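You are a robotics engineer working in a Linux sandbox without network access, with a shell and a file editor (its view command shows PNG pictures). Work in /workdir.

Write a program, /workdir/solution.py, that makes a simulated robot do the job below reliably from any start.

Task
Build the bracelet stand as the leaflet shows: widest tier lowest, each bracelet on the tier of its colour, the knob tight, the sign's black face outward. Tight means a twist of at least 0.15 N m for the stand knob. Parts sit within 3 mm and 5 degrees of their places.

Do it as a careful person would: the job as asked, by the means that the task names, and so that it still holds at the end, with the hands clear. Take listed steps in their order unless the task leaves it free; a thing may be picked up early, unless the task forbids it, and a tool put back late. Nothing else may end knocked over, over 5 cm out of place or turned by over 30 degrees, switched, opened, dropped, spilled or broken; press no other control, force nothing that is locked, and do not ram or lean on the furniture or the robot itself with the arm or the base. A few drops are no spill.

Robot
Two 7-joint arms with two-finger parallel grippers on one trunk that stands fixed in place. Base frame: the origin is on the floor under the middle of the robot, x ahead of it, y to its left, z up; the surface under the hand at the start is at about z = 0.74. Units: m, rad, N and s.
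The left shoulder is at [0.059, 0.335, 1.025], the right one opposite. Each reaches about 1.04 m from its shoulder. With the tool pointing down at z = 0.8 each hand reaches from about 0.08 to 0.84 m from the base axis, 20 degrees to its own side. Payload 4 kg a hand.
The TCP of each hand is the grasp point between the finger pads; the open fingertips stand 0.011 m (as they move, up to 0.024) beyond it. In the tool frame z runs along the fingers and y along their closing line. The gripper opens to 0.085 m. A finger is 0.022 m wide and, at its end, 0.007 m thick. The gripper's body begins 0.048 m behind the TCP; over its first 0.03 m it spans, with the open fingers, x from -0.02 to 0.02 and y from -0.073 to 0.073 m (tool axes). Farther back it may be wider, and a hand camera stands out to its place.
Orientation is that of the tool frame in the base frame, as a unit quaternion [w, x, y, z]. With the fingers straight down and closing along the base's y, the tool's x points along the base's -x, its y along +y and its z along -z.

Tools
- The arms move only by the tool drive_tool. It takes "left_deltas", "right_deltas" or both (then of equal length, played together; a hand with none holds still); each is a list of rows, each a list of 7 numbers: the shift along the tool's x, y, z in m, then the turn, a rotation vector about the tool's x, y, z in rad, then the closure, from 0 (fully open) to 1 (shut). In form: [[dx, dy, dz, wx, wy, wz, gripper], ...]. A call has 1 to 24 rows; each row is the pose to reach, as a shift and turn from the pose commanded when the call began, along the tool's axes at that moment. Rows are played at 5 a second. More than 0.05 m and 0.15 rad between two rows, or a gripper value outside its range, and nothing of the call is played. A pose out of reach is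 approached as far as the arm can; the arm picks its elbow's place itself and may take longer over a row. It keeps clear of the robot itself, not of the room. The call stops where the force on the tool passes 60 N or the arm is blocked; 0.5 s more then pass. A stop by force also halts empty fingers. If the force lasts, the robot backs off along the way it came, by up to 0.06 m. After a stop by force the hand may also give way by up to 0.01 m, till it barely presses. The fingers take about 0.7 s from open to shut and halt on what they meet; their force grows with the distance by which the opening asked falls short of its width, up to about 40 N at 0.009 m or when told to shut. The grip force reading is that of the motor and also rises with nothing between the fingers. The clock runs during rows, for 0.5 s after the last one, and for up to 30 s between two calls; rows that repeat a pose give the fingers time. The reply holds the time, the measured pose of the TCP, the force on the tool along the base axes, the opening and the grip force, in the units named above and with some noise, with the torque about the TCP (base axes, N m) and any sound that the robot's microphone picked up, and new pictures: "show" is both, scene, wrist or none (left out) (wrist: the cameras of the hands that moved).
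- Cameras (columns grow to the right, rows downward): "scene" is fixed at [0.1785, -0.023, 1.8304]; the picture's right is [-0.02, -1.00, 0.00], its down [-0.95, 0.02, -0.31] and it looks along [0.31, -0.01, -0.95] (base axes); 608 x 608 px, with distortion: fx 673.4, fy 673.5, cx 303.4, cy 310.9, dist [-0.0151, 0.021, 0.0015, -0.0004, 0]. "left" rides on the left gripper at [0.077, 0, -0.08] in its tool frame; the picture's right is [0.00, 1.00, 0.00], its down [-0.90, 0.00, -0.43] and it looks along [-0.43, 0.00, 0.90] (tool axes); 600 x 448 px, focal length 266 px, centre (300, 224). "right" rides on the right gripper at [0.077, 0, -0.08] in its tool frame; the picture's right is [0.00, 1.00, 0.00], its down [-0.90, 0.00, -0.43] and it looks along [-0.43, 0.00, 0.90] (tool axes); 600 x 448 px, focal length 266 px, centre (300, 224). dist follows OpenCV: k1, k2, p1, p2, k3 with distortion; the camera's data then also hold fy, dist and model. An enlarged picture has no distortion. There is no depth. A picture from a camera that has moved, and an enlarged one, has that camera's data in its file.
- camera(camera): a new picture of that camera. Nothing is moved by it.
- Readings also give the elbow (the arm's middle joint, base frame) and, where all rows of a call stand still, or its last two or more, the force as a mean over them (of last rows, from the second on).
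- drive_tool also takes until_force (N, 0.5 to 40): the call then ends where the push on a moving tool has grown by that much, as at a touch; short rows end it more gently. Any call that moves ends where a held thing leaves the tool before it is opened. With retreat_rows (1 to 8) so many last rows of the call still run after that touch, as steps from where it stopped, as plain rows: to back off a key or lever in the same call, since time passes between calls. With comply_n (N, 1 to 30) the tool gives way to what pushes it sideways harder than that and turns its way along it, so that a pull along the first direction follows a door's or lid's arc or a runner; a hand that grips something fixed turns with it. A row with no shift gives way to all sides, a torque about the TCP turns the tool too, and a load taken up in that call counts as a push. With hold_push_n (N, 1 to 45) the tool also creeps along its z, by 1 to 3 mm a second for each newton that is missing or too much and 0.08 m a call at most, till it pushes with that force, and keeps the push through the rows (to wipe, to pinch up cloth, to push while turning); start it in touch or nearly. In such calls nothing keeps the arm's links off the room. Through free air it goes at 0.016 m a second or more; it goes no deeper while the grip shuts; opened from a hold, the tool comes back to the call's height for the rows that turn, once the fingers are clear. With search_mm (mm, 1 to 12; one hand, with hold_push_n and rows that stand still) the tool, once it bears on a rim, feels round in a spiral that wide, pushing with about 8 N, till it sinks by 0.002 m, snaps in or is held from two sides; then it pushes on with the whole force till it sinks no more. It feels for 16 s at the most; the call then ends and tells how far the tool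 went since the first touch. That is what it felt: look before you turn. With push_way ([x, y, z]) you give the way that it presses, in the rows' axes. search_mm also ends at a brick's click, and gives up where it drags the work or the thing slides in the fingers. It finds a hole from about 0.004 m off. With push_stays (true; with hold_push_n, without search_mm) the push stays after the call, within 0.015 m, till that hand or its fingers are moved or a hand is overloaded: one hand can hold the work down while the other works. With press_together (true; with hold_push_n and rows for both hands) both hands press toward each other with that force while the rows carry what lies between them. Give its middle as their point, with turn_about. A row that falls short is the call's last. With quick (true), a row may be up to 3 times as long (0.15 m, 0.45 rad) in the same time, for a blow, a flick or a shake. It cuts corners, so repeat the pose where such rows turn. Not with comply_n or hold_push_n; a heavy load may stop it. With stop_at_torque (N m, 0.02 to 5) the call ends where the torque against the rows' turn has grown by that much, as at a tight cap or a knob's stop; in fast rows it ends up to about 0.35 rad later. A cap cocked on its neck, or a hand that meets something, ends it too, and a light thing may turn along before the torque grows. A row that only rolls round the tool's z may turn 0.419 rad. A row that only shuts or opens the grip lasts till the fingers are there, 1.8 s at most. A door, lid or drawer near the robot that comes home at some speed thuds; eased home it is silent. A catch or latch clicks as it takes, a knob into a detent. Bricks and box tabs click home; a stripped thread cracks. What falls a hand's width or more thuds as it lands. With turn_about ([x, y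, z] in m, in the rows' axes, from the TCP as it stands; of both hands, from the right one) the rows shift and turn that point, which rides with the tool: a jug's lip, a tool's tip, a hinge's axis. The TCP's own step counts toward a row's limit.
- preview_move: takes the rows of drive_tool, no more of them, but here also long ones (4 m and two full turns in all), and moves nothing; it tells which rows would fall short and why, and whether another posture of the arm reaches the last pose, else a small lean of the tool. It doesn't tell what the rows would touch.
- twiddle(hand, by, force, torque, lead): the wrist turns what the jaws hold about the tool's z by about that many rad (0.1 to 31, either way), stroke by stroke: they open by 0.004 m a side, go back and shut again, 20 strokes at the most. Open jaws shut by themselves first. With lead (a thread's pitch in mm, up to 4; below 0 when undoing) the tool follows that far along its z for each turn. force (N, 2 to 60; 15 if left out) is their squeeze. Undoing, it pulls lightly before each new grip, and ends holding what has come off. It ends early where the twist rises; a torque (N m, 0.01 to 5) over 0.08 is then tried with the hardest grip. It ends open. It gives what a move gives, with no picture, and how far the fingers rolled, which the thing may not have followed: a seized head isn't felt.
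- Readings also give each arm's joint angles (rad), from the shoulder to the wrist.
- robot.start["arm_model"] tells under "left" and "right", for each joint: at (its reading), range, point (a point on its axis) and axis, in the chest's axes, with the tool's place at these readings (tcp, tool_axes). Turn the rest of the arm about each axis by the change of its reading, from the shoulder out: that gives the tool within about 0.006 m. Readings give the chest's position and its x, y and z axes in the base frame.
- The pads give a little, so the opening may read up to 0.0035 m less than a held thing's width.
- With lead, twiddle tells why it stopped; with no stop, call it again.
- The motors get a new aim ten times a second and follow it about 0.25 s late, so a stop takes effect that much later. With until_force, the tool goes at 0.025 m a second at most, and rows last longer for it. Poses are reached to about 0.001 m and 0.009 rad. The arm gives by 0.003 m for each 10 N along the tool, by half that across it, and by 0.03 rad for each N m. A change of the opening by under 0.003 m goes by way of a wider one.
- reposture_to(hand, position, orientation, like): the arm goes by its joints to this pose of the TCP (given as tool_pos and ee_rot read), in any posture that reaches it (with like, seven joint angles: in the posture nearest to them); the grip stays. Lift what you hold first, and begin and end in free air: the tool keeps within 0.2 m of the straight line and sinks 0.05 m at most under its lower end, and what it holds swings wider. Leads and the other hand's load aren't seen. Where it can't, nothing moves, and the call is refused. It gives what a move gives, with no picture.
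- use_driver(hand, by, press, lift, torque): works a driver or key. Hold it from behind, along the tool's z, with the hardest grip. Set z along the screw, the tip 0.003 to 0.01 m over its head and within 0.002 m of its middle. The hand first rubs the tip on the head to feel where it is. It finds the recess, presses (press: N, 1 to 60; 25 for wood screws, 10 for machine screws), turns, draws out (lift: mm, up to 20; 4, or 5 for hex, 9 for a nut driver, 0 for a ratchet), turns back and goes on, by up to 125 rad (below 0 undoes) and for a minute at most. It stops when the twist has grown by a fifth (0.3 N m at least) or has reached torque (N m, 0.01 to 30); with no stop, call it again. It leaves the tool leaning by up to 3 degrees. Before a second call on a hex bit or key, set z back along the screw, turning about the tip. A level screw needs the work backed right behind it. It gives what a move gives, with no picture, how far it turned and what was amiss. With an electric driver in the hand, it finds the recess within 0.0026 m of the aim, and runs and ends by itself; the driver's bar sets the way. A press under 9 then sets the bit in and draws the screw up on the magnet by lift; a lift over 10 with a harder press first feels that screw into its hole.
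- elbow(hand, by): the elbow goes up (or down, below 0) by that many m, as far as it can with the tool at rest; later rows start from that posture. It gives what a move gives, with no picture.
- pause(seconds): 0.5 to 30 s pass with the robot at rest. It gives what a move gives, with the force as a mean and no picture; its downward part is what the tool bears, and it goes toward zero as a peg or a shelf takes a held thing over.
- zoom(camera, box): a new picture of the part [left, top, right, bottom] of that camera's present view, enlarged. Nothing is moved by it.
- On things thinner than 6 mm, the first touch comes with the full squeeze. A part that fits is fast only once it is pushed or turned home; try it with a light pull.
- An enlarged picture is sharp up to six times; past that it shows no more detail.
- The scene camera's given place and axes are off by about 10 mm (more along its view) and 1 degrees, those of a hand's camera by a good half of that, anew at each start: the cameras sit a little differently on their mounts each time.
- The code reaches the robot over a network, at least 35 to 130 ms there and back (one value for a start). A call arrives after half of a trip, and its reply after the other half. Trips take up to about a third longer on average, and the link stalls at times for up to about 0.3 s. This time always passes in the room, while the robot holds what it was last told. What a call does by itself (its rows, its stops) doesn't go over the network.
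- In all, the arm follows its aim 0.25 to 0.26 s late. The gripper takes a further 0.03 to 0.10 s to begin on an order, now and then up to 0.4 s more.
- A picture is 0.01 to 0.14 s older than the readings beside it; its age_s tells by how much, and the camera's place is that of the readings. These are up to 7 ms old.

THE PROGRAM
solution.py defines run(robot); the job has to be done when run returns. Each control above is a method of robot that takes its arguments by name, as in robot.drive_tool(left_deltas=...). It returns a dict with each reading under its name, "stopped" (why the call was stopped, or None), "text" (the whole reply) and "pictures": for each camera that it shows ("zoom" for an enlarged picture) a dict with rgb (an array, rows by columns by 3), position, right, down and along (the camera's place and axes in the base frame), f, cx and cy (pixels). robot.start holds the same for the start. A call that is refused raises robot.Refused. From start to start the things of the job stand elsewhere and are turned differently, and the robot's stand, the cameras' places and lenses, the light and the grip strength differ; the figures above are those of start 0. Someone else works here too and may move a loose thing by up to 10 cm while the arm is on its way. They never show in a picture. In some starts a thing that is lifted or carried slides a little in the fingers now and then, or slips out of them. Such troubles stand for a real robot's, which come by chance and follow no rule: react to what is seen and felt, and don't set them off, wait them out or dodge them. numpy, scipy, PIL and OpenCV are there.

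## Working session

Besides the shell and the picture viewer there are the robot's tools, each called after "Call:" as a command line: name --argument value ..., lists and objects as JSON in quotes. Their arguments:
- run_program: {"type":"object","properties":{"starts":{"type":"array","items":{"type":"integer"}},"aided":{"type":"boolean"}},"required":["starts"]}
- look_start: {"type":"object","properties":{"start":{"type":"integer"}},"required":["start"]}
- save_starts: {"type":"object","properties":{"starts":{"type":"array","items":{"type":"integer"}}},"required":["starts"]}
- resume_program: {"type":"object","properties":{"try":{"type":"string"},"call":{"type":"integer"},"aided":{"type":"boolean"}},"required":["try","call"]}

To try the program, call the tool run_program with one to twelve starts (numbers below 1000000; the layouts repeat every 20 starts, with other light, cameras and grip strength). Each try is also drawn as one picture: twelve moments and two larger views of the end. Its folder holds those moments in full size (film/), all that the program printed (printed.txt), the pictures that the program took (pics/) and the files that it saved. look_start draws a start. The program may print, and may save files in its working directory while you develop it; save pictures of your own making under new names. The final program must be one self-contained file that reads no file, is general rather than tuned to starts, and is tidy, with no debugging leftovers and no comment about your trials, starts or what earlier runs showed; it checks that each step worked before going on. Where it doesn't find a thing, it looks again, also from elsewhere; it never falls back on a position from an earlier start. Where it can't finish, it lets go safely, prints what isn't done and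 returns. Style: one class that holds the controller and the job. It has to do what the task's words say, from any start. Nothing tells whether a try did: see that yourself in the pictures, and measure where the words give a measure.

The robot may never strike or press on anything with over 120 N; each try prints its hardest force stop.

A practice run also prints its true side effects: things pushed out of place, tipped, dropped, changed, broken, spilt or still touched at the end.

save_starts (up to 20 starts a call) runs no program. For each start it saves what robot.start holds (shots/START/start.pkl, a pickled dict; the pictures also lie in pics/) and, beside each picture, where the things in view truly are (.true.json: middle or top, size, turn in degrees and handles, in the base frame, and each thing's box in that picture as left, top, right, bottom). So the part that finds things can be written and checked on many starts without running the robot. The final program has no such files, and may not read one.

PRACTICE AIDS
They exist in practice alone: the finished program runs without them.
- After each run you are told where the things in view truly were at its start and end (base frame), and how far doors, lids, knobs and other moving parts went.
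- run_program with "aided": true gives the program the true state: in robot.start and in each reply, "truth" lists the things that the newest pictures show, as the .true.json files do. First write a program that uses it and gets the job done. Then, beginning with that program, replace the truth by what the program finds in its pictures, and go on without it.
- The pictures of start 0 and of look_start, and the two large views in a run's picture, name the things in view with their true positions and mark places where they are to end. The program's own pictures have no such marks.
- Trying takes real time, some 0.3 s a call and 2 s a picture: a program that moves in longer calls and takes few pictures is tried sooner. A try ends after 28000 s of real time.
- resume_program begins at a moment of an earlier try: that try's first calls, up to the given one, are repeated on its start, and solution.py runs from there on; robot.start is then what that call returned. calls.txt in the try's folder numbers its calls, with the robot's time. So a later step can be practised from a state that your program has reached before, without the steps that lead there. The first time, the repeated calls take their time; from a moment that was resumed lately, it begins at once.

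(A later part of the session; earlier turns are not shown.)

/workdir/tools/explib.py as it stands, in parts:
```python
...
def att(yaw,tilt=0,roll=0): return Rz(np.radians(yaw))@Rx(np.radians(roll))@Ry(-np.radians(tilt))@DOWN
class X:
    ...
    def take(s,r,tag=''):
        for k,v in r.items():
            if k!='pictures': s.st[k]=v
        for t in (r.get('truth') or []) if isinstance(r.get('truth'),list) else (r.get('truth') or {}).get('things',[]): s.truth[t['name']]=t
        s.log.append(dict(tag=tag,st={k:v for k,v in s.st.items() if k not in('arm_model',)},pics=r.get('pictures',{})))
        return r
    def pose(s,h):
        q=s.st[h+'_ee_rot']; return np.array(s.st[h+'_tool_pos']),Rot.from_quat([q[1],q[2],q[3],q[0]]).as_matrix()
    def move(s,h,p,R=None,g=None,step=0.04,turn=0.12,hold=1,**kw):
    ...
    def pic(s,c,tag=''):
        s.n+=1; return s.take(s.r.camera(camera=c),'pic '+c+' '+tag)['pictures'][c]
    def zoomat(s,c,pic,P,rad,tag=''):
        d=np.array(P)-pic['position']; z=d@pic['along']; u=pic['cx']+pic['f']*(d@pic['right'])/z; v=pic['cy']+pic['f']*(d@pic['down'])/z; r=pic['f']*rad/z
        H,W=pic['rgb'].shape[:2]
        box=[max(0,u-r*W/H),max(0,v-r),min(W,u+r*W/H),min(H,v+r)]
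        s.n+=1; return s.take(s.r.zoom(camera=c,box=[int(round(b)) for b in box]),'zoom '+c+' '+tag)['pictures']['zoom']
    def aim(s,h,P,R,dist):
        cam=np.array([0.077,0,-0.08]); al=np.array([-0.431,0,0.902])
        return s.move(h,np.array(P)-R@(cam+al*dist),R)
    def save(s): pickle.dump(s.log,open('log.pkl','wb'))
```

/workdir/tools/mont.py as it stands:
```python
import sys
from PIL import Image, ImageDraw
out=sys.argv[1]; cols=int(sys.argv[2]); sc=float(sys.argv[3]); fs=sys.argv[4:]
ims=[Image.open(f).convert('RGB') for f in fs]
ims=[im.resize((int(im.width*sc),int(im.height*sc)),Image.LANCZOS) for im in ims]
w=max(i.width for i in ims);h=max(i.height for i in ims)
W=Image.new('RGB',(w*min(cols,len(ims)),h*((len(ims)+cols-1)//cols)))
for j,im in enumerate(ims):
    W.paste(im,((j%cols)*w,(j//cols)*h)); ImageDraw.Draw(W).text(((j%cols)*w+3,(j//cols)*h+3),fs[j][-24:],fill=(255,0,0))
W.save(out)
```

View /tmp/a.png

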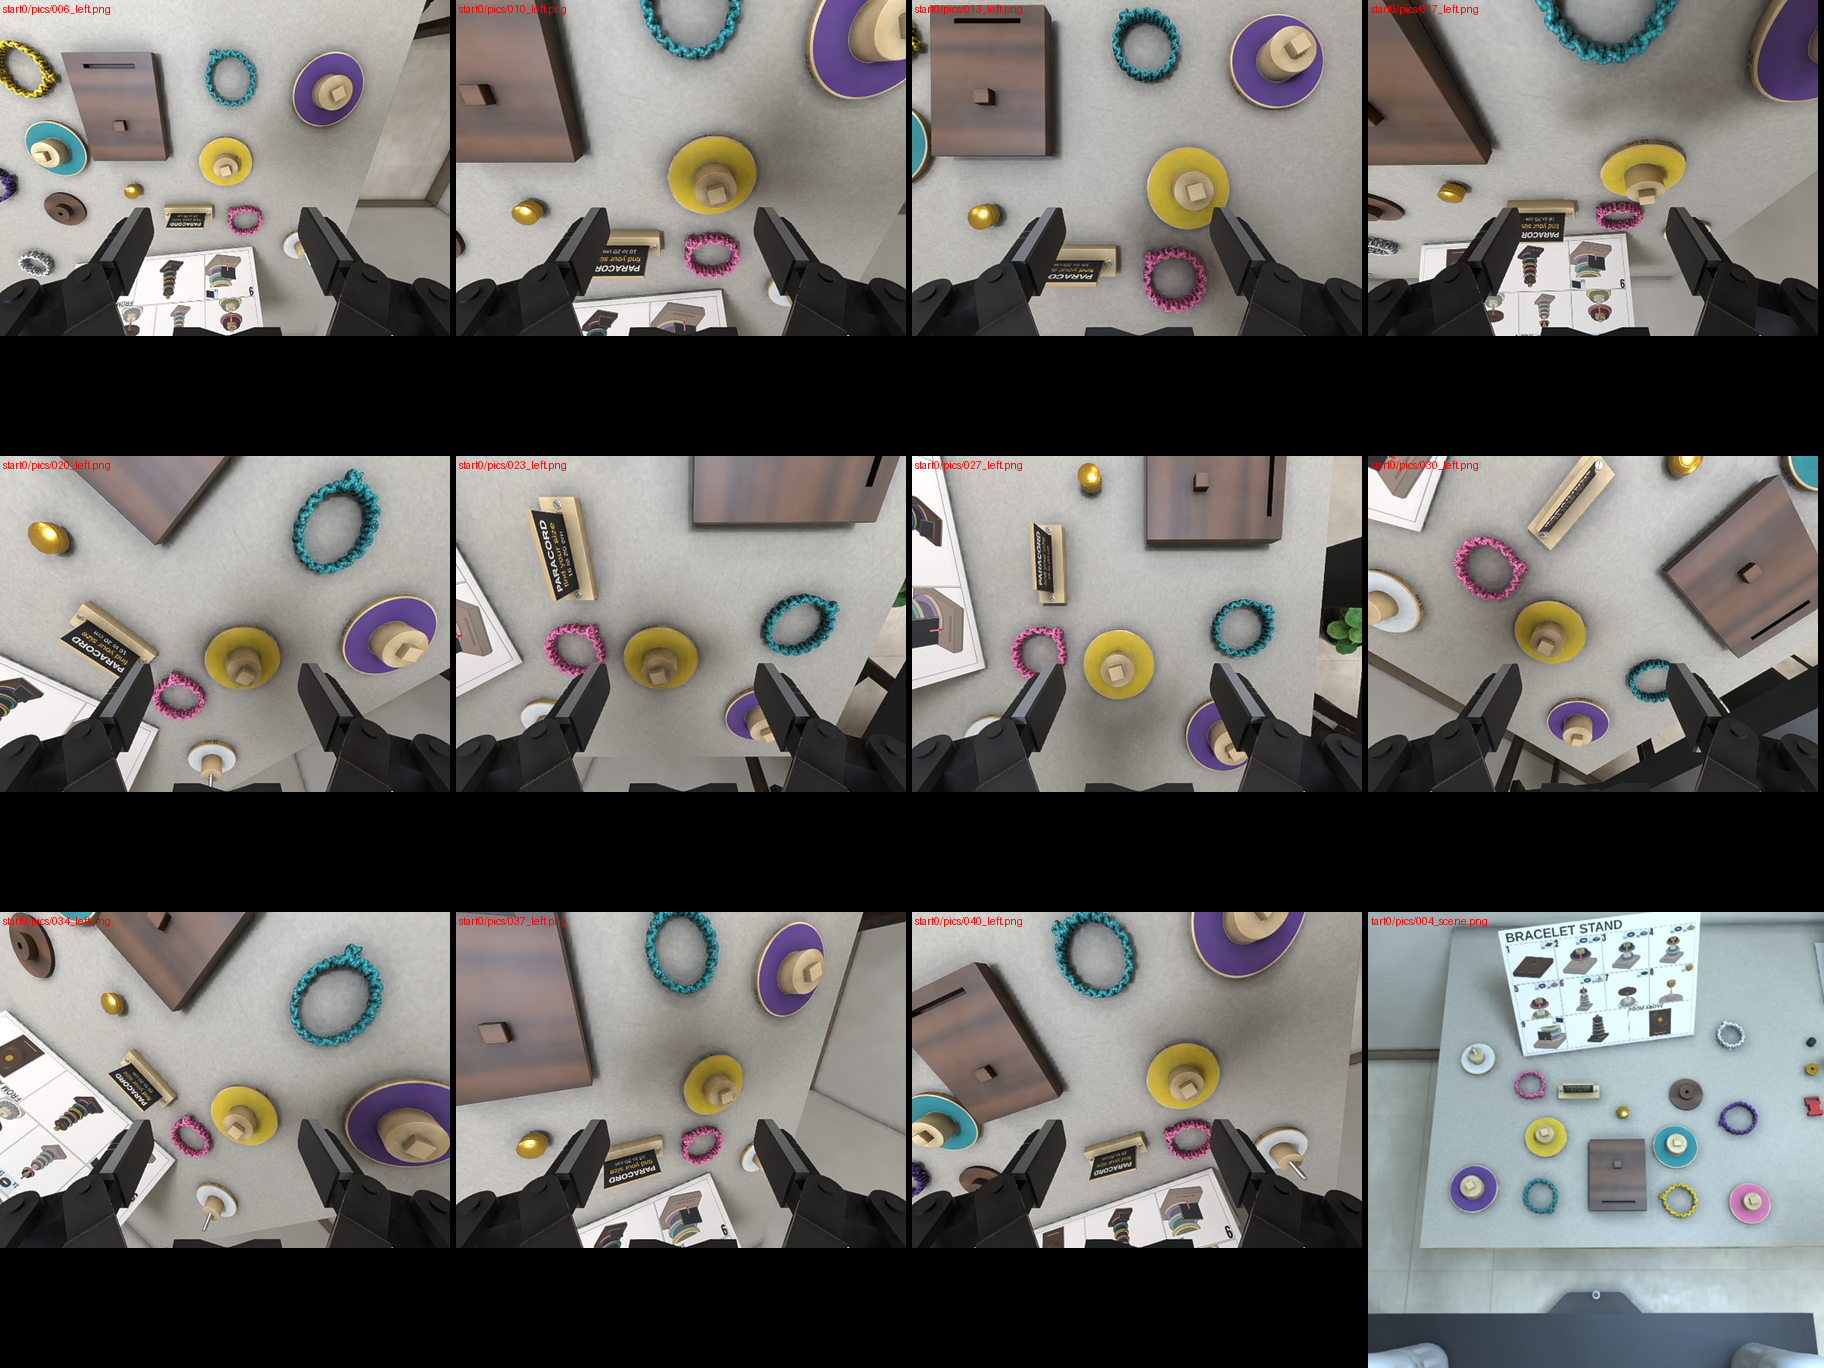

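```bash
cd /workdir; cat > /tmp/e.py <<'E'
def run(robot):
    x=X(robot)
    def show(tag,h='left'):
        print(tag,x.st['clock'],x.st[h+'_tool_pos'],x.st[h+'_ee_rot'],x.st[h+'_force'])
    def rows(d,n,hold=0,ease=False):
        s=np.arange(1,n+1)/n
        if ease: s=s*s*(3-2*s)
        return [[*map(float,np.array(d)*k),0.] for k in list(s)+[1]*hold]
    show('start')
    for d,n,hold,ease in [([0,-0.1,0,0,0,0],3,0,0),([0,0.1,0,0,0,0],3,0,0),([0,-0.1,0,0,0,0],5,0,1),([0,0.1,0,0,0,0],5,2,1),([0,0,0.1,0,0,0],5,0,1),([0.001,0,0,0,0,0],1,0,0),([0,0.0005,0,0,0,0],1,0,0),([0,0,-0.1,0,0,0],5,0,1)]:
        x.take(robot.drive_tool(left_deltas=rows(d,n,hold,ease))); show(str((d,n,hold,ease)))
        for k in range(2):
            x.take(robot.pause(seconds=0.5)); show('   pause')
    x.move('right',[0.35,-0.5,1.1])
    def views(h,P,rad,L,tag):
        for yaw,tilt,roll,d in L:
            x.aim(h,P,att(yaw,tilt,roll),d); x.take(robot.pause(seconds=0.6))
            p=x.pic(h,tag); x.zoomat(h,p,P,rad,tag)
    up=lambda h: x.move(h,np.array([*x.pose(h)[0][:2],1.0]))
    views('left',np.array([0.548,0.1,0.76]),0.06,[(0,0,0,0.2)],'poke')
    views('left',np.array([0.427,0.258,0.765]),0.06,[(0,-25,0,0.22),(90,10,0,0.2),(120,35,0,0.25)],'purple'); up('left')
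    views('left',np.array([0.409,0.106,0.75]),0.05,[(0,-25,0,0.2),(90,20,0,0.22)],'teal br'); up('left')
    views('left',np.array([0.75,0.271,0.77]),0.05,[(0,15,0,0.2),(-30,40,0,0.25),(60,0,0,0.2)],'white'); up('left')
    views('left',np.array([0.658,0.025,0.77]),0.055,[(0,25,0,0.22),(0,-15,0,0.24),(-40,20,0,0.22)],'sign'); up('left')
    views('left',np.array([0.456,-0.063,0.765]),0.1,[(0,-25,0,0.26),(-30,15,0,0.28)],'base'); up('left')
    x.move('left',[0.35,0.5,1.1],att(0))
    views('right',np.array([0.456,-0.063,0.765]),0.1,[(0,-25,0,0.26),(60,15,0,0.28),(100,0,0,0.3)],'base'); up('right')
    views('right',np.array([0.606,-0.078,0.75]),0.025,[(0,-10,0,0.2),(40,40,0,0.22),(90,10,0,0.2)],'knob'); up('right')
    views('right',np.array([0.654,-0.228,0.75]),0.045,[(0,-20,0,0.2),(40,40,0,0.22),(90,10,0,0.2)],'disc'); up('right')
    views('right',np.array([0.523,-0.196,0.765]),0.06,[(0,-20,0,0.2),(90,20,0,0.2)],'teal'); up('right')
    views('right',np.array([0.392,-0.352,0.765]),0.06,[(20,-20,0,0.2),(110,20,0,0.2)],'pink'); up('right')
    views('right',np.array([0.808,-0.344,0.75]),0.05,[(0,15,0,0.2)],'white br'); up('right')
    views('right',np.array([0.59,-0.344,0.75]),0.055,[(0,-25,0,0.2),(90,30,0,0.22)],'purple br'); up('right')
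    # the left hand as the right camera sees it
    x.move('right',[0.45,-0.25,1.1],att(90,30))
    x.move('right',[0.45,-0.22,1.1],att(90,64))
    for yaw,g in ((0,0),(0,1),(90,1),(90,0)):
        x.move('left',[0.45,0.12,1.0],att(yaw),g=g,hold=5); x.pic('right','hand')
    x.save()
E
cat tools/explib.py /tmp/e.py > solution.py
```

```text
(no output)
```

Call:
run_program --starts '[0]' --aided true

```text
start 0: the program ran to its end; ended at 204 s after 168 calls; force stops 0; side effects: none; picture: runs/005_start0/film.png
truly, at the start (base frame, m): stand base middle [0.456, -0.063, 0.757], turned -90.0 degrees; purple tier middle [0.427, 0.258, 0.761], turned -149.0 degrees; purple sample bracelet middle [0.59, -0.344, 0.749], turned 104.0 degrees; teal tier middle [0.523, -0.196, 0.761], turned -87.0 degrees; teal sample bracelet middle [0.409, 0.106, 0.749], turned -145.0 degrees; yellow tier middle [0.548, 0.1, 0.761], turned -74.0 degrees; yellow sample bracelet middle [0.399, -0.197, 0.749], turned 77.0 degrees; pink tier middle [0.392, -0.352, 0.761], turned -80.0 degrees; pink sample bracelet middle [0.677, 0.139, 0.749], turned -132.0 degrees; white tier middle [0.75, 0.271, 0.771], turned 135.0 degrees; white sample bracelet middle [0.808, -0.344, 0.749], turned 17.0 degrees; top disc middle [0.654, -0.228, 0.749], turned 97.0 degrees; size sign middle [0.658, 0.025, 0.77], turned -90.0 degrees; stand knob middle [0.606, -0.078, 0.75], turned 65.0 degrees; red buckle socket middle [0.621, -0.523, 0.746], turned -175.0 degrees
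truly, at the end (base frame, m): stand base middle [0.456, -0.063, 0.757], turned -90.0 degrees; purple tier middle [0.427, 0.258, 0.761], turned -149.0 degrees; purple sample bracelet middle [0.59, -0.344, 0.749], turned 104.0 degrees; teal tier middle [0.523, -0.196, 0.761], turned -87.0 degrees; teal sample bracelet middle [0.409, 0.106, 0.749], turned -145.0 degrees; yellow tier middle [0.548, 0.1, 0.761], turned -74.0 degrees; yellow sample bracelet middle [0.399, -0.197, 0.749], turned 77.0 degrees; pink tier middle [0.392, -0.352, 0.761], turned -80.0 degrees; pink sample bracelet middle [0.677, 0.139, 0.749], turned -132.0 degrees; white tier middle [0.75, 0.271, 0.771], turned 135.0 degrees; white sample bracelet middle [0.808, -0.344, 0.749], turned 17.0 degrees; top disc middle [0.654, -0.228, 0.749], turned 97.0 degrees; size sign middle [0.658, 0.025, 0.77], turned -90.0 degrees; stand knob middle [0.606, -0.078, 0.75], turned 65.0 degrees
.173, 1.546, 2.697, -1.241, 1.794] t 159.8 None
move right [ 0.4161 -0.3432  0.8625] err mm [ 1.5 -3.3  0. ] deg [-0.22  0.07  0.03] F [0.0, -0.7, -0.4] w 0.0854 q [0.492, 0.667, 0.689, 1.778, 2.883, -1.157, 0.642] t 162.9 None
move right [ 0.4067 -0.3924  0.8562] err mm [-1.6  0.1  0.7] deg [0.27 0.05 0.19] F [-0.7, -0.2, -0.9] w 0.0854 q [-0.33, 0.531, 0.106, 1.913, 2.777, -0.99, 2.599] t 168.0 None
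move right [ 0.4051 -0.3923  1.    ] err mm [ 0.1 -0.3 -0.4] deg [-0.08 -0.08 -0.1 ] F [-0.2, 0.0, -0.4] w 0.0854 q [-0.307, 0.316, 0.131, 1.698, 2.85, -1.395, 2.45] t 170.9 None
move right [ 0.7731 -0.344   0.8446] err mm [ 1.3 -1.1 -1.3] deg [-0.01  0.52  0.11] F [-0.2, -0.8, -0.7] w 0.0854 q [0.223, 1.018, 0.62, 1.012, 2.503, -1.018, 0.361] t 175.0 None
move right [ 0.7745 -0.3452  1.    ] err mm [-2.8 -1.  -0.7] deg [-0.11 -0.23 -0.01] F [0.5, 0.0, -0.2] w 0.0854 q [0.192, 0.899, 0.691, 0.733, 2.555, -1.379, 0.255] t 177.9 None
move right [ 0.6241 -0.344   0.8449] err mm [ 2.8  2.5 -2.3] deg [0.   0.07 0.  ] F [0.6, -0.2, -0.3] w 0.0854 q [0.143, 1.218, 0.665, 0.595, 2.611, -1.871, 0.223] t 179.9 None
move right [ 0.59   -0.4187  0.8437] err mm [-2.3  1.1  2.1] deg [-0.  0.  0.] F [-0.4, 0.0, -0.2] w 0.0854 q [-0.382, 0.874, 0.094, 1.309, 2.573, -1.265, 2.283] t 184.9 None
move right [ 0.5878 -0.4174  1.    ] err mm [ 1.3  1.2 -2.5] deg [-0.08 -0.08 -0.02] F [-0.8, -0.8, 0.6] w 0.0854 q [-0.372, 0.714, 0.117, 1.105, 2.604, -1.583, 2.105] t 187.8 None
move right [ 0.45 -0.25  1.1 ] err mm [-1.  -2.2  0.8] deg [-0.08 -0.08 -0.02] F [0.2, -0.1, 0.2] w 0.0854 q [-0.15, 0.211, 0.058, 1.573, 2.618, -1.487, 1.857] t 189.8 None
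move right [ 0.45 -0.22  1.1 ] err mm [-0.1  1.3  1.3] deg [-0.02  0.15 -0.39] F [-0.7, 0.2, 0.3] w 0.0854 q [-0.387, 0.396, 0.028, 1.77, 2.161, -1.627, 2.276] t 191.5 None
move left [0.45 0.12 1.  ] err mm [ 0.3 -2.5 -0.9] deg [-0.23 -0.11 -0.23] F [-0.4, -0.4, 0.7] w 0.0849 q [2.861, -0.611, 1.92, 1.593, 0.585, 1.351, 2.133] t 195.3 None
move left [0.45 0.12 1.  ] err mm [-0.1  1.3  0.4] deg [ 0.23 -0.23 -0.11] F [-0.4, 0.7, -0.5] w 0.0001 q [2.855, -0.607, 1.918, 1.595, 0.586, 1.358, 2.135] t 197.2 None
move left [0.45 0.12 1.  ] err mm [-0.8  0.4  0.7] deg [-0.08  0.24  0.  ] F [0.0, 0.2, 0.5] w 0.0001 q [2.929, -0.517, 2.119, 1.588, 0.449, 1.297, 0.695] t 201.6 None
move left [0.45 0.12 1.  ] err mm [-0.6  0.3  0.2] deg [-0.24 -0.08  0.  ] F [-0.9, -0.5, -0.5] w 0.0852 q [2.927, -0.515, 2.117, 1.595, 0.452, 1.288, 0.691] t 203.4 None
```

```bash
cd /workdir; D=$(ls -d runs/* | tail -1); head -25 $D/printed.txt | cut -c1-200; grep -v None $D/printed.txt | grep move | cut -c1-300
```

```text
start 0.0 [0.5069, 0.1956, 0.9947] [0.0, 0.0, 1.0, 0.0] [1.1, 0.8, -0.9]
([0, -0.1, 0, 0, 0, 0], 3, 0, 0) 1.2 [0.5077, 0.0977, 0.9966] [-0.001, -0.001, 1.0, 0.002] [-0.7, 0.2, 0.4]
   pause 2.3 [0.5072, 0.0982, 0.9971] [0.0, -0.001, 1.0, 0.0] [0.6, -1.2, 0.4]
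   pause 3.3 [0.5072, 0.0982, 0.997] [0.0, -0.001, 1.0, 0.0] [0.3, 0.3, -0.2]
([0, 0.1, 0, 0, 0, 0], 3, 0, 0) 4.5 [0.5094, 0.1955, 0.9947] [0.0, 0.0, 1.0, -0.002] [-0.2, -0.4, 0.5]
   pause 5.5 [0.5098, 0.1958, 0.9947] [0.0, 0.0, 1.0, 0.0] [0.9, 0.0, 0.1]
   pause 6.6 [0.5098, 0.1958, 0.9948] [0.0, 0.0, 1.0, 0.0] [0.3, -0.3, 0.3]
([0, -0.1, 0, 0, 0, 0], 5, 0, 1) 8.2 [0.5085, 0.0938, 0.9947] [0.0, 0.0, 1.0, 0.001] [0.1, 0.0, -0.3]
   pause 9.2 [0.5085, 0.0938, 0.9948] [0.0, -0.001, 1.0, 0.0] [0.3, -1.3, -0.4]
   pause 10.3 [0.5085, 0.0938, 0.9948] [0.0, -0.001, 1.0, 0.0] [0.6, 0.0, 0.0]
([0, 0.1, 0, 0, 0, 0], 5, 2, 1) 12.2 [0.5055, 0.1962, 0.9939] [0.0, -0.001, 1.0, 0.0] [-0.4, 0.9, -0.6]
   pause 13.3 [0.5055, 0.1961, 0.9938] [0.0, -0.001, 1.0, 0.0] [0.2, 0.0, -0.1]
   pause 14.3 [0.5055, 0.1961, 0.9938] [0.0, -0.001, 1.0, 0.0] [-0.9, -0.9, -0.5]
([0, 0, 0.1, 0, 0, 0], 5, 0, 1) 16.2 [0.5072, 0.1946, 0.8915] [0.0, 0.0, 1.0, 0.0] [-1.0, -0.1, -0.6]
   pause 17.2 [0.5073, 0.1947, 0.8919] [0.0, -0.001, 1.0, 0.0] [0.1, 0.0, 0.3]
   pause 18.3 [0.5073, 0.1947, 0.8918] [0.0, 0.0, 1.0, 0.0] [-0.8, 0.1, 0.4]
([0.001, 0, 0, 0, 0, 0], 1, 0, 0) 19.1 [0.5062, 0.1949, 0.8928] [0.0, -0.001, 1.0, 0.0] [-0.6, -0.6, 0.7]
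   pause 20.1 [0.5063, 0.1948, 0.8928] [0.0, -0.001, 1.0, 0.0] [0.5, 0.6, 0.6]
   pause 21.2 [0.5063, 0.1948, 0.8928] [0.0, -0.001, 1.0, 0.0] [0.3, -0.1, 0.7]
([0, 0.0005, 0, 0, 0, 0], 1, 0, 0) 21.9 [0.5063, 0.1948, 0.8928] [0.0, -0.001, 1.0, 0.0] [0.4, -0.2, 0.7]
   pause 23.0 [0.5063, 0.1948, 0.8928] [0.0, -0.001, 1.0, 0.0] [0.7, -0.1, 0.8]
   pause 24.0 [0.5063, 0.1948, 0.8928] [0.0, -0.001, 1.0, 0.0] [-0.7, -0.1, 0.1]
([0, 0, -0.1, 0, 0, 0], 5, 0, 1) 25.6 [0.5044, 0.1947, 0.9941] [0.001, -0.001, 1.0, 0.0] [-0.5, 0.2, -0.5]
   pause 26.7 [0.5044, 0.1945, 0.9937] [0.0, -0.001, 1.0, 0.0] [-0.4, 0.6, 1.0]
   pause 27.7 [0.5044, 0.1945, 0.9938] [0.0, -0.001, 1.0, 0.0] [0.7, -0.9, 0.5]
```

```bash
cd /workdir; D=runs/005_start0; grep move $D/printed.txt | sed -e 's/ deg.* q / q /' -e 's/err mm//' | cut -c6-150 | head -42; ls $D/pics/*zoom.png | wc -l; python3 tools/mont.py /tmp/a.png 5 0.6 $(ls $D/pics/*zoom.png | tail -n +2 | head -25)
```

```text
right [ 0.35 -0.5   1.1 ]  [ 0.4 -0.3  2. ] q [-1.557, 0.654, -1.841, 1.593, 0.634, 1.714, 2.897] t 29.9 None
left [0.5388 0.1    0.8604]  [2.3 1.3 0.2] q [0.051, 0.829, -0.723, 1.442, 0.581, 1.093, 2.258] t 31.7 None
left [0.4609 0.258  0.8799]  [-2.1  2.5 -0.6] q [-0.29, 0.869, -0.787, 1.447, 0.408, 1.464, 2.594] t 34.8 None
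left [0.427  0.2315 0.8623]  [ 0.4 -2.9  0.4] q [0.183, 0.487, -0.288, 1.936, 0.384, 0.852, 0.852] t 39.7 None
left [0.4813 0.1639 0.8665]  [1.3 0.1 1.3] q [0.518, 0.916, -0.08, 1.192, 0.323, 1.599, 0.377] t 43.0 None
left [0.4827 0.1642 1.    ]  [-2.9  1.5 -1. ] q [0.52, 0.777, -0.082, 1.031, 0.328, 1.885, 0.466] t 45.8 None
left [0.4431 0.106  0.8449]  [ 2.1 -1.5 -0.3] q [0.026, 0.976, -0.777, 1.354, 0.368, 1.391, 2.351] t 50.4 None
left [0.409  0.0487 0.8552]  [ 0.  -0.   1.1] q [0.728, 0.724, -0.182, 1.527, 0.368, 1.201, 0.504] t 55.4 None
left [0.4091 0.0489 1.    ]  [ 1.1  2.6 -1.1] q [0.709, 0.562, -0.209, 1.319, 0.326, 1.552, 0.618] t 58.3 None
left [0.7151 0.271  0.8646]  [-1.2 -1.7  0. ] q [-0.19, 0.888, -0.595, 1.262, 0.634, 0.902, 2.63] t 61.9 None
left [0.6486 0.3295 0.8617]  [ 0.1  0.5 -1.6] q [-0.808, 0.881, -0.911, 1.881, 1.133, 0.178, 2.89] t 65.1 None
left [0.7454 0.263  0.8704]  [-0.5 -1.3 -0.7] q [-0.019, 1.155, -0.531, 0.552, 0.485, 1.506, 1.845] t 70.2 None
left [0.7449 0.2619 1.    ]  [ -1.9   2.9 -19.1] q [0.08, 1.185, -0.496, 0.065, 0.485, 1.895, 1.983] t 73.3 None
left [0.5918 0.025  0.8698]  [ 1.2 -0.4 -2. ] q [0.346, 0.747, -0.501, 1.576, 0.96, 0.754, 1.785] t 76.7 None
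left [0.6678 0.025  0.9087]  [-12.   -1.6  -6.7] q [0.435, 1.312, -0.696, 0.052, 0.618, 1.922, 2.655] t 80.3 None
left [0.6141 0.0618 0.8752]  [-1.5  0.7 -0.1] q [-0.073, 0.846, -0.853, 1.522, 0.799, 0.757, 2.834] t 84.3 None
left [0.6125 0.0624 1.    ]  [-1.8 -1.9  0.6] q [-0.108, 0.723, -0.986, 1.333, 0.658, 1.045, 2.957] t 87.2 None
left [ 0.4895 -0.063   0.9199]  [ 4.6  0.3 -0.1] q [0.456, 1.169, -0.756, 0.515, 0.36, 1.878, 2.286] t 89.8 None
left [ 0.3808 -0.0196  0.9204]  [-2.6  0.5  2.2] q [0.298, 0.513, -0.845, 1.852, 0.712, 0.822, 2.171] t 93.5 None
left [ 0.3784 -0.0192  1.    ]  [0.  1.7 0.6] q [0.206, 0.421, -0.955, 1.709, 0.564, 1.019, 2.325] t 96.0 None
left [0.35 0.5  1.1 ]  [-2.7  0.6 -4. ] q [1.482, -0.66, 1.223, 1.669, 0.618, 1.702, 2.889] t 102.3 None
right [ 0.4895 -0.063   0.9199]  [-2.7  2.5 -4.5] q [0.072, 1.091, -1.077, 1.004, 0.557, 1.731, 2.217] t 105.7 None
right [ 0.4126 -0.1382  0.9204]  [ 1.  -2.8  3.5] q [-0.569, 0.852, -1.585, 2.03, 0.993, 1.035, 2.787] t 109.9 None
right [ 0.4651 -0.1145  0.9556]  [-13.7  -5.1  -8.9] q [-0.143, 1.433, -2.143, 1.689, 1.36, 2.049, 3.065] t 113.3 None
right [ 0.4513 -0.1198  1.    ]  [ -3.7  -0.3 -26.1] q [-0.14, 1.374, -2.159, 1.66, 1.318, 2.061, 3.053] t 115.5 None
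right [ 0.6144 -0.078   0.8505]  [-0.8 -0.4 -2.1] q [0.052, 1.361, -1.501, 0.826, 1.232, 1.775, 2.246] t 119.1 None
right [ 0.5372 -0.1357  0.8293]  [-2.1  1.8 -0.1] q [-0.602, 1.445, -1.567, 2.22, 2.082, 1.103, 2.046] t 123.2 None
right [ 0.606  -0.1045  0.8473]  [ 2.  -0.8 -0.8] q [0.417, 0.817, 0.218, 1.306, 2.759, -1.021, 1.501] t 129.3 None
right [ 0.6081 -0.1052  1.    ]  [3.4 1.7 1. ] q [0.428, 0.689, 0.267, 1.031, 2.801, -1.407, 1.398] t 132.2 None
right [ 0.6797 -0.228   0.8475]  [-5.2 -2.2  1.2] q [0.143, 1.389, 0.375, 0.044, 2.716, -2.054, -0.143] t 136.5 None
right [ 0.5852 -0.2857  0.8293]  [0.8 2.  0.6] q [-0.752, 0.85, -0.805, 2.054, 2.44, 0.023, 1.681] t 141.4 None
right [ 0.654  -0.2545  0.8473]  [-2.2 -0.  -2.2] q [0.131, 0.853, 0.185, 1.225, 2.793, -1.096, 1.728] t 145.3 None
right [ 0.6517 -0.2548  1.    ]  [1.  0.9 0.8] q [0.164, 0.731, 0.29, 0.956, 2.779, -1.489, 1.658] t 148.2 None
right [ 0.5487 -0.196   0.8625]  [ 1.1 -1.9 -2.7] q [0.508, 0.956, 0.651, 1.143, 2.625, -1.562, 0.12] t 151.8 None
right [ 0.523  -0.239   0.8562]  [-0.4  0.7  0.9] q [0.045, 0.604, 0.119, 1.758, 2.583, -0.878, 2.002] t 156.9 None
right [ 0.5225 -0.2381  1.    ]  [0.  2.  1.9] q [0.089, 0.412, 0.173, 1.546, 2.697, -1.241, 1.794] t 159.8 None
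right [ 0.4161 -0.3432  0.8625]  [ 1.5 -3.3  0. ] q [0.492, 0.667, 0.689, 1.778, 2.883, -1.157, 0.642] t 162.9 None
right [ 0.4067 -0.3924  0.8562]  [-1.6  0.1  0.7] q [-0.33, 0.531, 0.106, 1.913, 2.777, -0.99, 2.599] t 168.0 None
right [ 0.4051 -0.3923  1.    ]  [ 0.1 -0.3 -0.4] q [-0.307, 0.316, 0.131, 1.698, 2.85, -1.395, 2.45] t 170.9 None
right [ 0.7731 -0.344   0.8446]  [ 1.3 -1.1 -1.3] q [0.223, 1.018, 0.62, 1.012, 2.503, -1.018, 0.361] t 175.0 None
right [ 0.7745 -0.3452  1.    ]  [-2.8 -1.  -0.7] q [0.192, 0.899, 0.691, 0.733, 2.555, -1.379, 0.255] t 177.9 None
right [ 0.6241 -0.344   0.8449]  [ 2.8  2.5 -2.3] q [0.143, 1.218, 0.665, 0.595, 2.611, -1.871, 0.223] t 179.9 None
30
```

View /tmp/a.png

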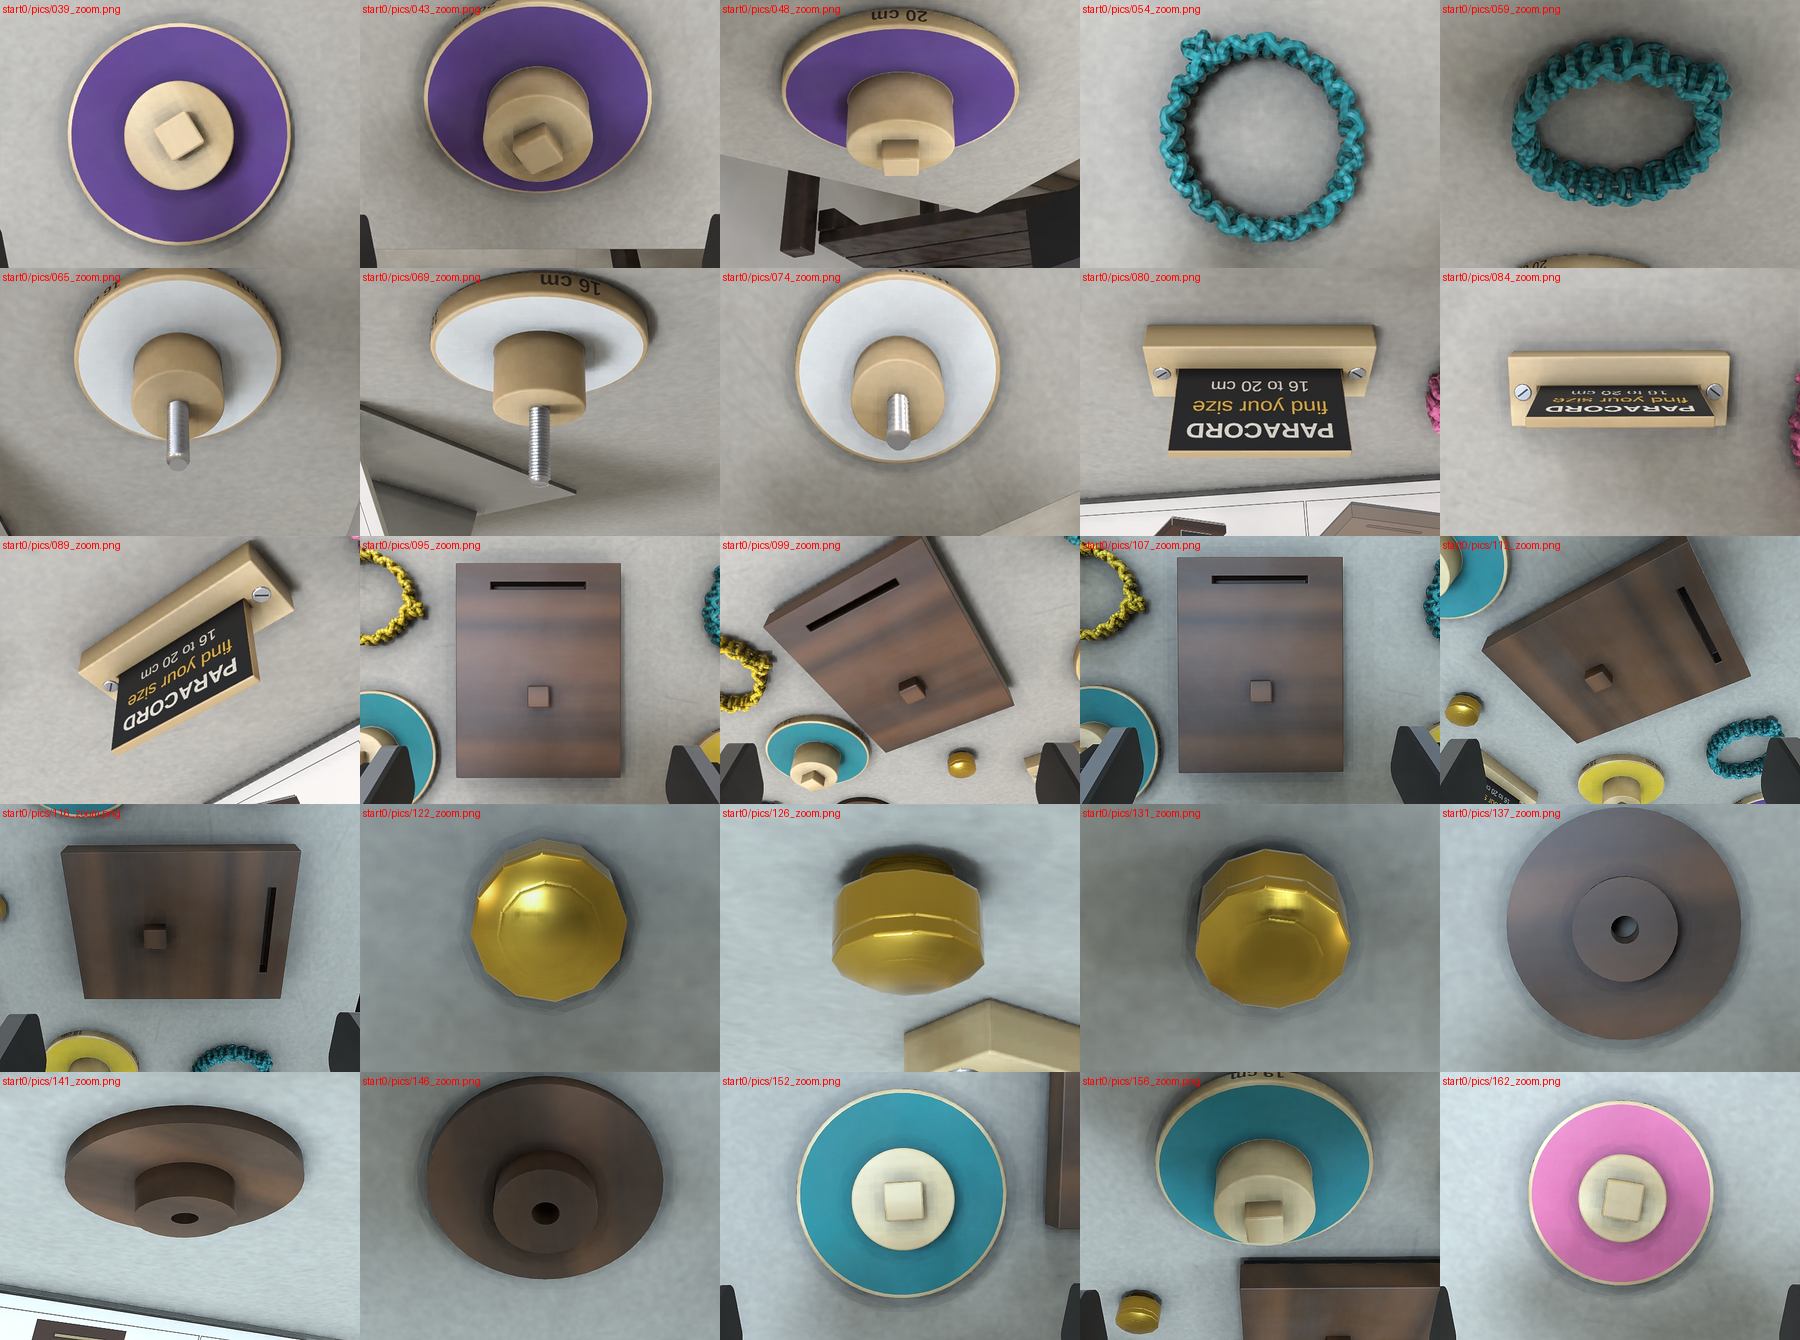

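```bash
cd /workdir; D=runs/005_start0; python3 - <<'E'
import pickle,numpy as np,cv2
from scipy.spatial.transform import Rotation as Rot
L=pickle.load(open('/workdir/runs/005_start0/log.pkl','rb'))
out=[]
for e in L:
    if e['tag']=='pic right hand':
        st=e['st'];p=e['pics']['right'];q=st['left_ee_rot'];R=Rot.from_quat([*q[1:],q[0]]).as_matrix();T=np.array(st['left_tool_pos'])
        # resample on the plane through the TCP that faces the camera (base y = const): 2 px per mm
        xs=np.arange(-0.11,0.11,0.0005); zs=np.arange(0.34,-0.04,-0.0005)
        X,Z=np.meshgrid(xs,zs); P=np.stack([T[0]+X,T[1]+0*X,T[2]+Z],-1)-p['position']
        d=P@p['along']; u=p['cx']+p['f']*(P@p['right'])/d; v=p['cy']+p['f']*(P@p['down'])/d
        im=cv2.remap(p['rgb'],u.astype('f4'),v.astype('f4'),cv2.INTER_CUBIC)
        im=(255*(im/255.)**0.6).astype('u1')
        for k in range(0,440,40): im[:,(k+20)][::4]=(255,0,0) if k!=200 else (0,255,0)
        for k in range(0,760,40): im[k,::4]=(255,0,0); cv2.putText(im,str(340-k//2),(0,k+10),0,0.35,(255,255,0))
        out.append(im); print(p['position']-T)
cv2.imwrite('/tmp/a.png',np.hstack(out)[...,::-1])
E
```

```text
[-0.0023 -0.4414  0.0681]
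[-0.0019 -0.4453  0.0669]
[-0.0012 -0.4443  0.0666]
[-0.0014 -0.4443  0.0671]
```

View /tmp/a.png

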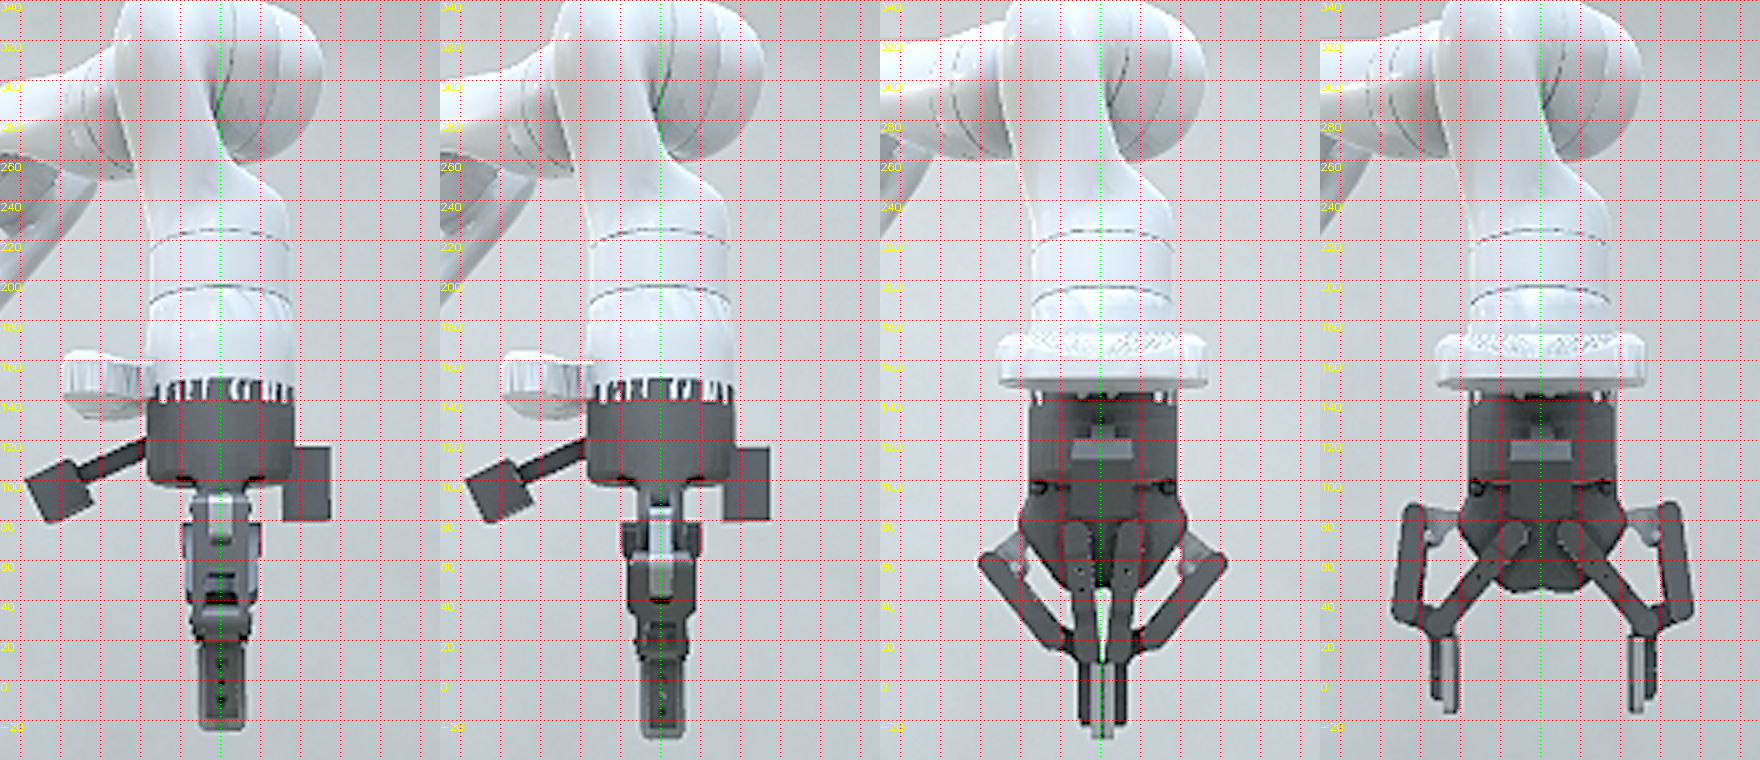

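```bash
cd /workdir
cat > tools/geo.py <<'E'
import pickle,numpy as np,cv2
from scipy.spatial.transform import Rotation as Rot
from scipy.optimize import least_squares
from scipy.ndimage import map_coordinates
L=pickle.load(open('/workdir/runs/005_start0/log.pkl','rb'))
V=[]
for e in L:
    w=e['tag'].split(' ',2)
    if w[0] in('pic','zoom') and w[1]!='scene' and w[2]!='hand':
        p=e['pics'][w[1] if w[0]=='pic' else 'zoom']
        C=np.array([p['right'],p['down'],p['along']]).T; U,_,W=np.linalg.svd(C)
        V.append(dict(hand=w[1],zoom=w[0]=='zoom',tag=w[2],C=U@W,p=np.array(p['position']),f=p['f'],c=np.array([p['cx'],p['cy']]),rgb=p['rgb'],lg=cv2.GaussianBlur(np.log(p['rgb'].astype('f4')+12),(0,0),0.7)))
def cam(v,m): return v['p']+v['C']@m[:3], v['C']@Rot.from_rotvec(m[3:]).as_matrix()
def proj(v,m,P):
    p,C=cam(v,m); d=(P-p)@C; return v['c']+v['f']*d[:,:2]/np.maximum(d[:,2:],1e-3)-0.5
def edges(v,uv,n,R,w):
    s=np.arange(-R-1,R+1.01,0.5); q=uv[:,None]+n[:,None]*s[None,:,None]
    I=np.stack([map_coordinates(v['lg'][...,k],[q[...,1],q[...,0]],order=1,cval=np.nan) for k in range(3)],-1)
    g=I[:,2:]-I[:,:-2]; g=g@w if w is not None else np.linalg.norm(g,axis=-1)
    ok=np.isfinite(g).all(1); g=np.nan_to_num(g); k=np.argmax(g[:,1:-1],1)+1; i=np.arange(len(k))
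    a,b,c=g[i,k-1],g[i,k],g[i,k+1]; off=s[k+1]+0.5*np.clip(0.5*(a-c)/np.minimum(a-2*b+c,-1e-6),-1,1)
    return off,np.where(ok&(b>=a)&(b>=c),b,0)
E
cat > /tmp/f1.py <<'E'
import sys; sys.path.insert(0,'/workdir/tools')
from geo import *
felt=dict(purple=(90,55,150),teal=(35,130,150),yellow=(200,175,40),pink=(225,110,180),white=(200,205,215))
T=dict(purple=(0.427,0.258,0.0515),teal=(0.523,-0.196,0.0485),yellow=(0.548,0.1,0.0455),pink=(0.392,-0.352,0.0425),white=(0.75,0.271,0.0395))
names=list(T); a=np.linspace(0,2*np.pi,120,endpoint=False); U=np.c_[np.cos(a),np.sin(a),0*a]
x=np.r_[np.zeros(12),0.748,np.ravel([T[n] for n in names])]
def pts(x,k,dr=0): return np.r_[x[13+3*k:15+3*k],x[12]]+U*(x[15+3*k]+dr)
mt=lambda x,v: x[:6] if v['hand']=='left' else x[6:12]
for R in (0.009,0.006,0.003,0.0015,0.001,0.001):
    obs=[]
    for v in V:
        for k,nm in enumerate(names):
            P=pts(x,k); d=(P.mean(0)-v['p'])@v['C']
            if d[2]<0.05 or np.linalg.norm(d)>0.42: continue
            uv=proj(v,mt(x,v),P); t=np.roll(uv,-1,0)-np.roll(uv,1,0); n=np.c_[t[:,1],-t[:,0]]; n/=np.linalg.norm(n,axis=1)[:,None]+1e-9
            n*=np.sign(((uv-uv.mean(0))*n).sum(1))[:,None]
            w=np.log(np.array([200,175,130.])+12)-np.log(np.array(felt[nm])+12.); w-=w.mean(); w/=w@w
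            off,g=edges(v,uv,n,max(2,round(R*v['f']/d[2])),w)
            ok=g>0.08
            if ok.sum()>50: obs.append((v,k,ok,(uv+n*off[:,None])[ok],n[ok]))
    def res(x): return np.concatenate([((proj(v,mt(x,v),pts(x,k)[ok])-e)*n).sum(1)*(266/v['f'])**0.5 for v,k,ok,e,n in obs])
    x=least_squares(res,x,loss='cauchy',f_scale=max(0.2,R*200),x_scale=1e-3).x
    print(R,len(obs),np.median(abs(res(x))))
print('left',np.round(x[:3]*1e3,2),np.round(np.degrees(x[3:6]),3),'right',np.round(x[6:9]*1e3,2),np.round(np.degrees(x[9:12]),3),'z',x[12]); print(np.round(x[13:].reshape(-1,3)*1e3,2))
for v,k,ok,e,n in obs:
    if v['zoom']:
        r=((proj(v,mt(x,v),pts(x,k)[ok])-e)*n).sum(1); g=abs(r)<3; s=np.linalg.lstsq(np.c_[n,np.ones(len(n))][g],r[g],rcond=None)[0]; print(v['hand'],v['tag'],names[k],ok.sum(),np.round(s/v['f']*200,2))
np.save('/tmp/x.npy',x)
E
python3 /tmp/f1.py
```

```text
0.009 60 0.2849646459519018
0.006 60 0.2741558401013831
0.003 60 0.2484034160483457
0.0015 60 0.22463532949032997
0.001 60 0.21733370344228564
0.001 60 0.21772698927775802
left [-1.16  0.4  -0.54] [0.041 0.184 0.143] right [-2.73  2.21  0.36] [-0.116  0.476  0.204] z 0.7491620687684661
[[ 428.01  257.08   51.49]
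 [ 522.29 -195.74   48.65]
 [ 548.52   99.25   45.74]
 [ 390.8  -352.29   42.81]
 [ 750.62  270.02   39.98]]
left poke yellow 120 [ 0.07 -0.07 -0.06]
left purple purple 120 [-0.23  0.16 -0.18]
left purple purple 120 [ 0.16  0.09 -0.15]
left purple purple 97 [ 0.1   0.12 -0.07]
left white white 113 [ 0.13 -0.09 -0.01]
left white white 99 [-0.07  0.   -0.05]
left white white 120 [-0.03 -0.05 -0.01]
left base teal 72 [-0.26 -0.6   0.18]
right teal teal 120 [ 0.1   0.01 -0.16]
right teal teal 109 [-0.1   0.03 -0.12]
right pink pink 120 [ 0.03  0.05 -0.08]
right pink pink 105 [ 0.01 -0.02 -0.01]
```

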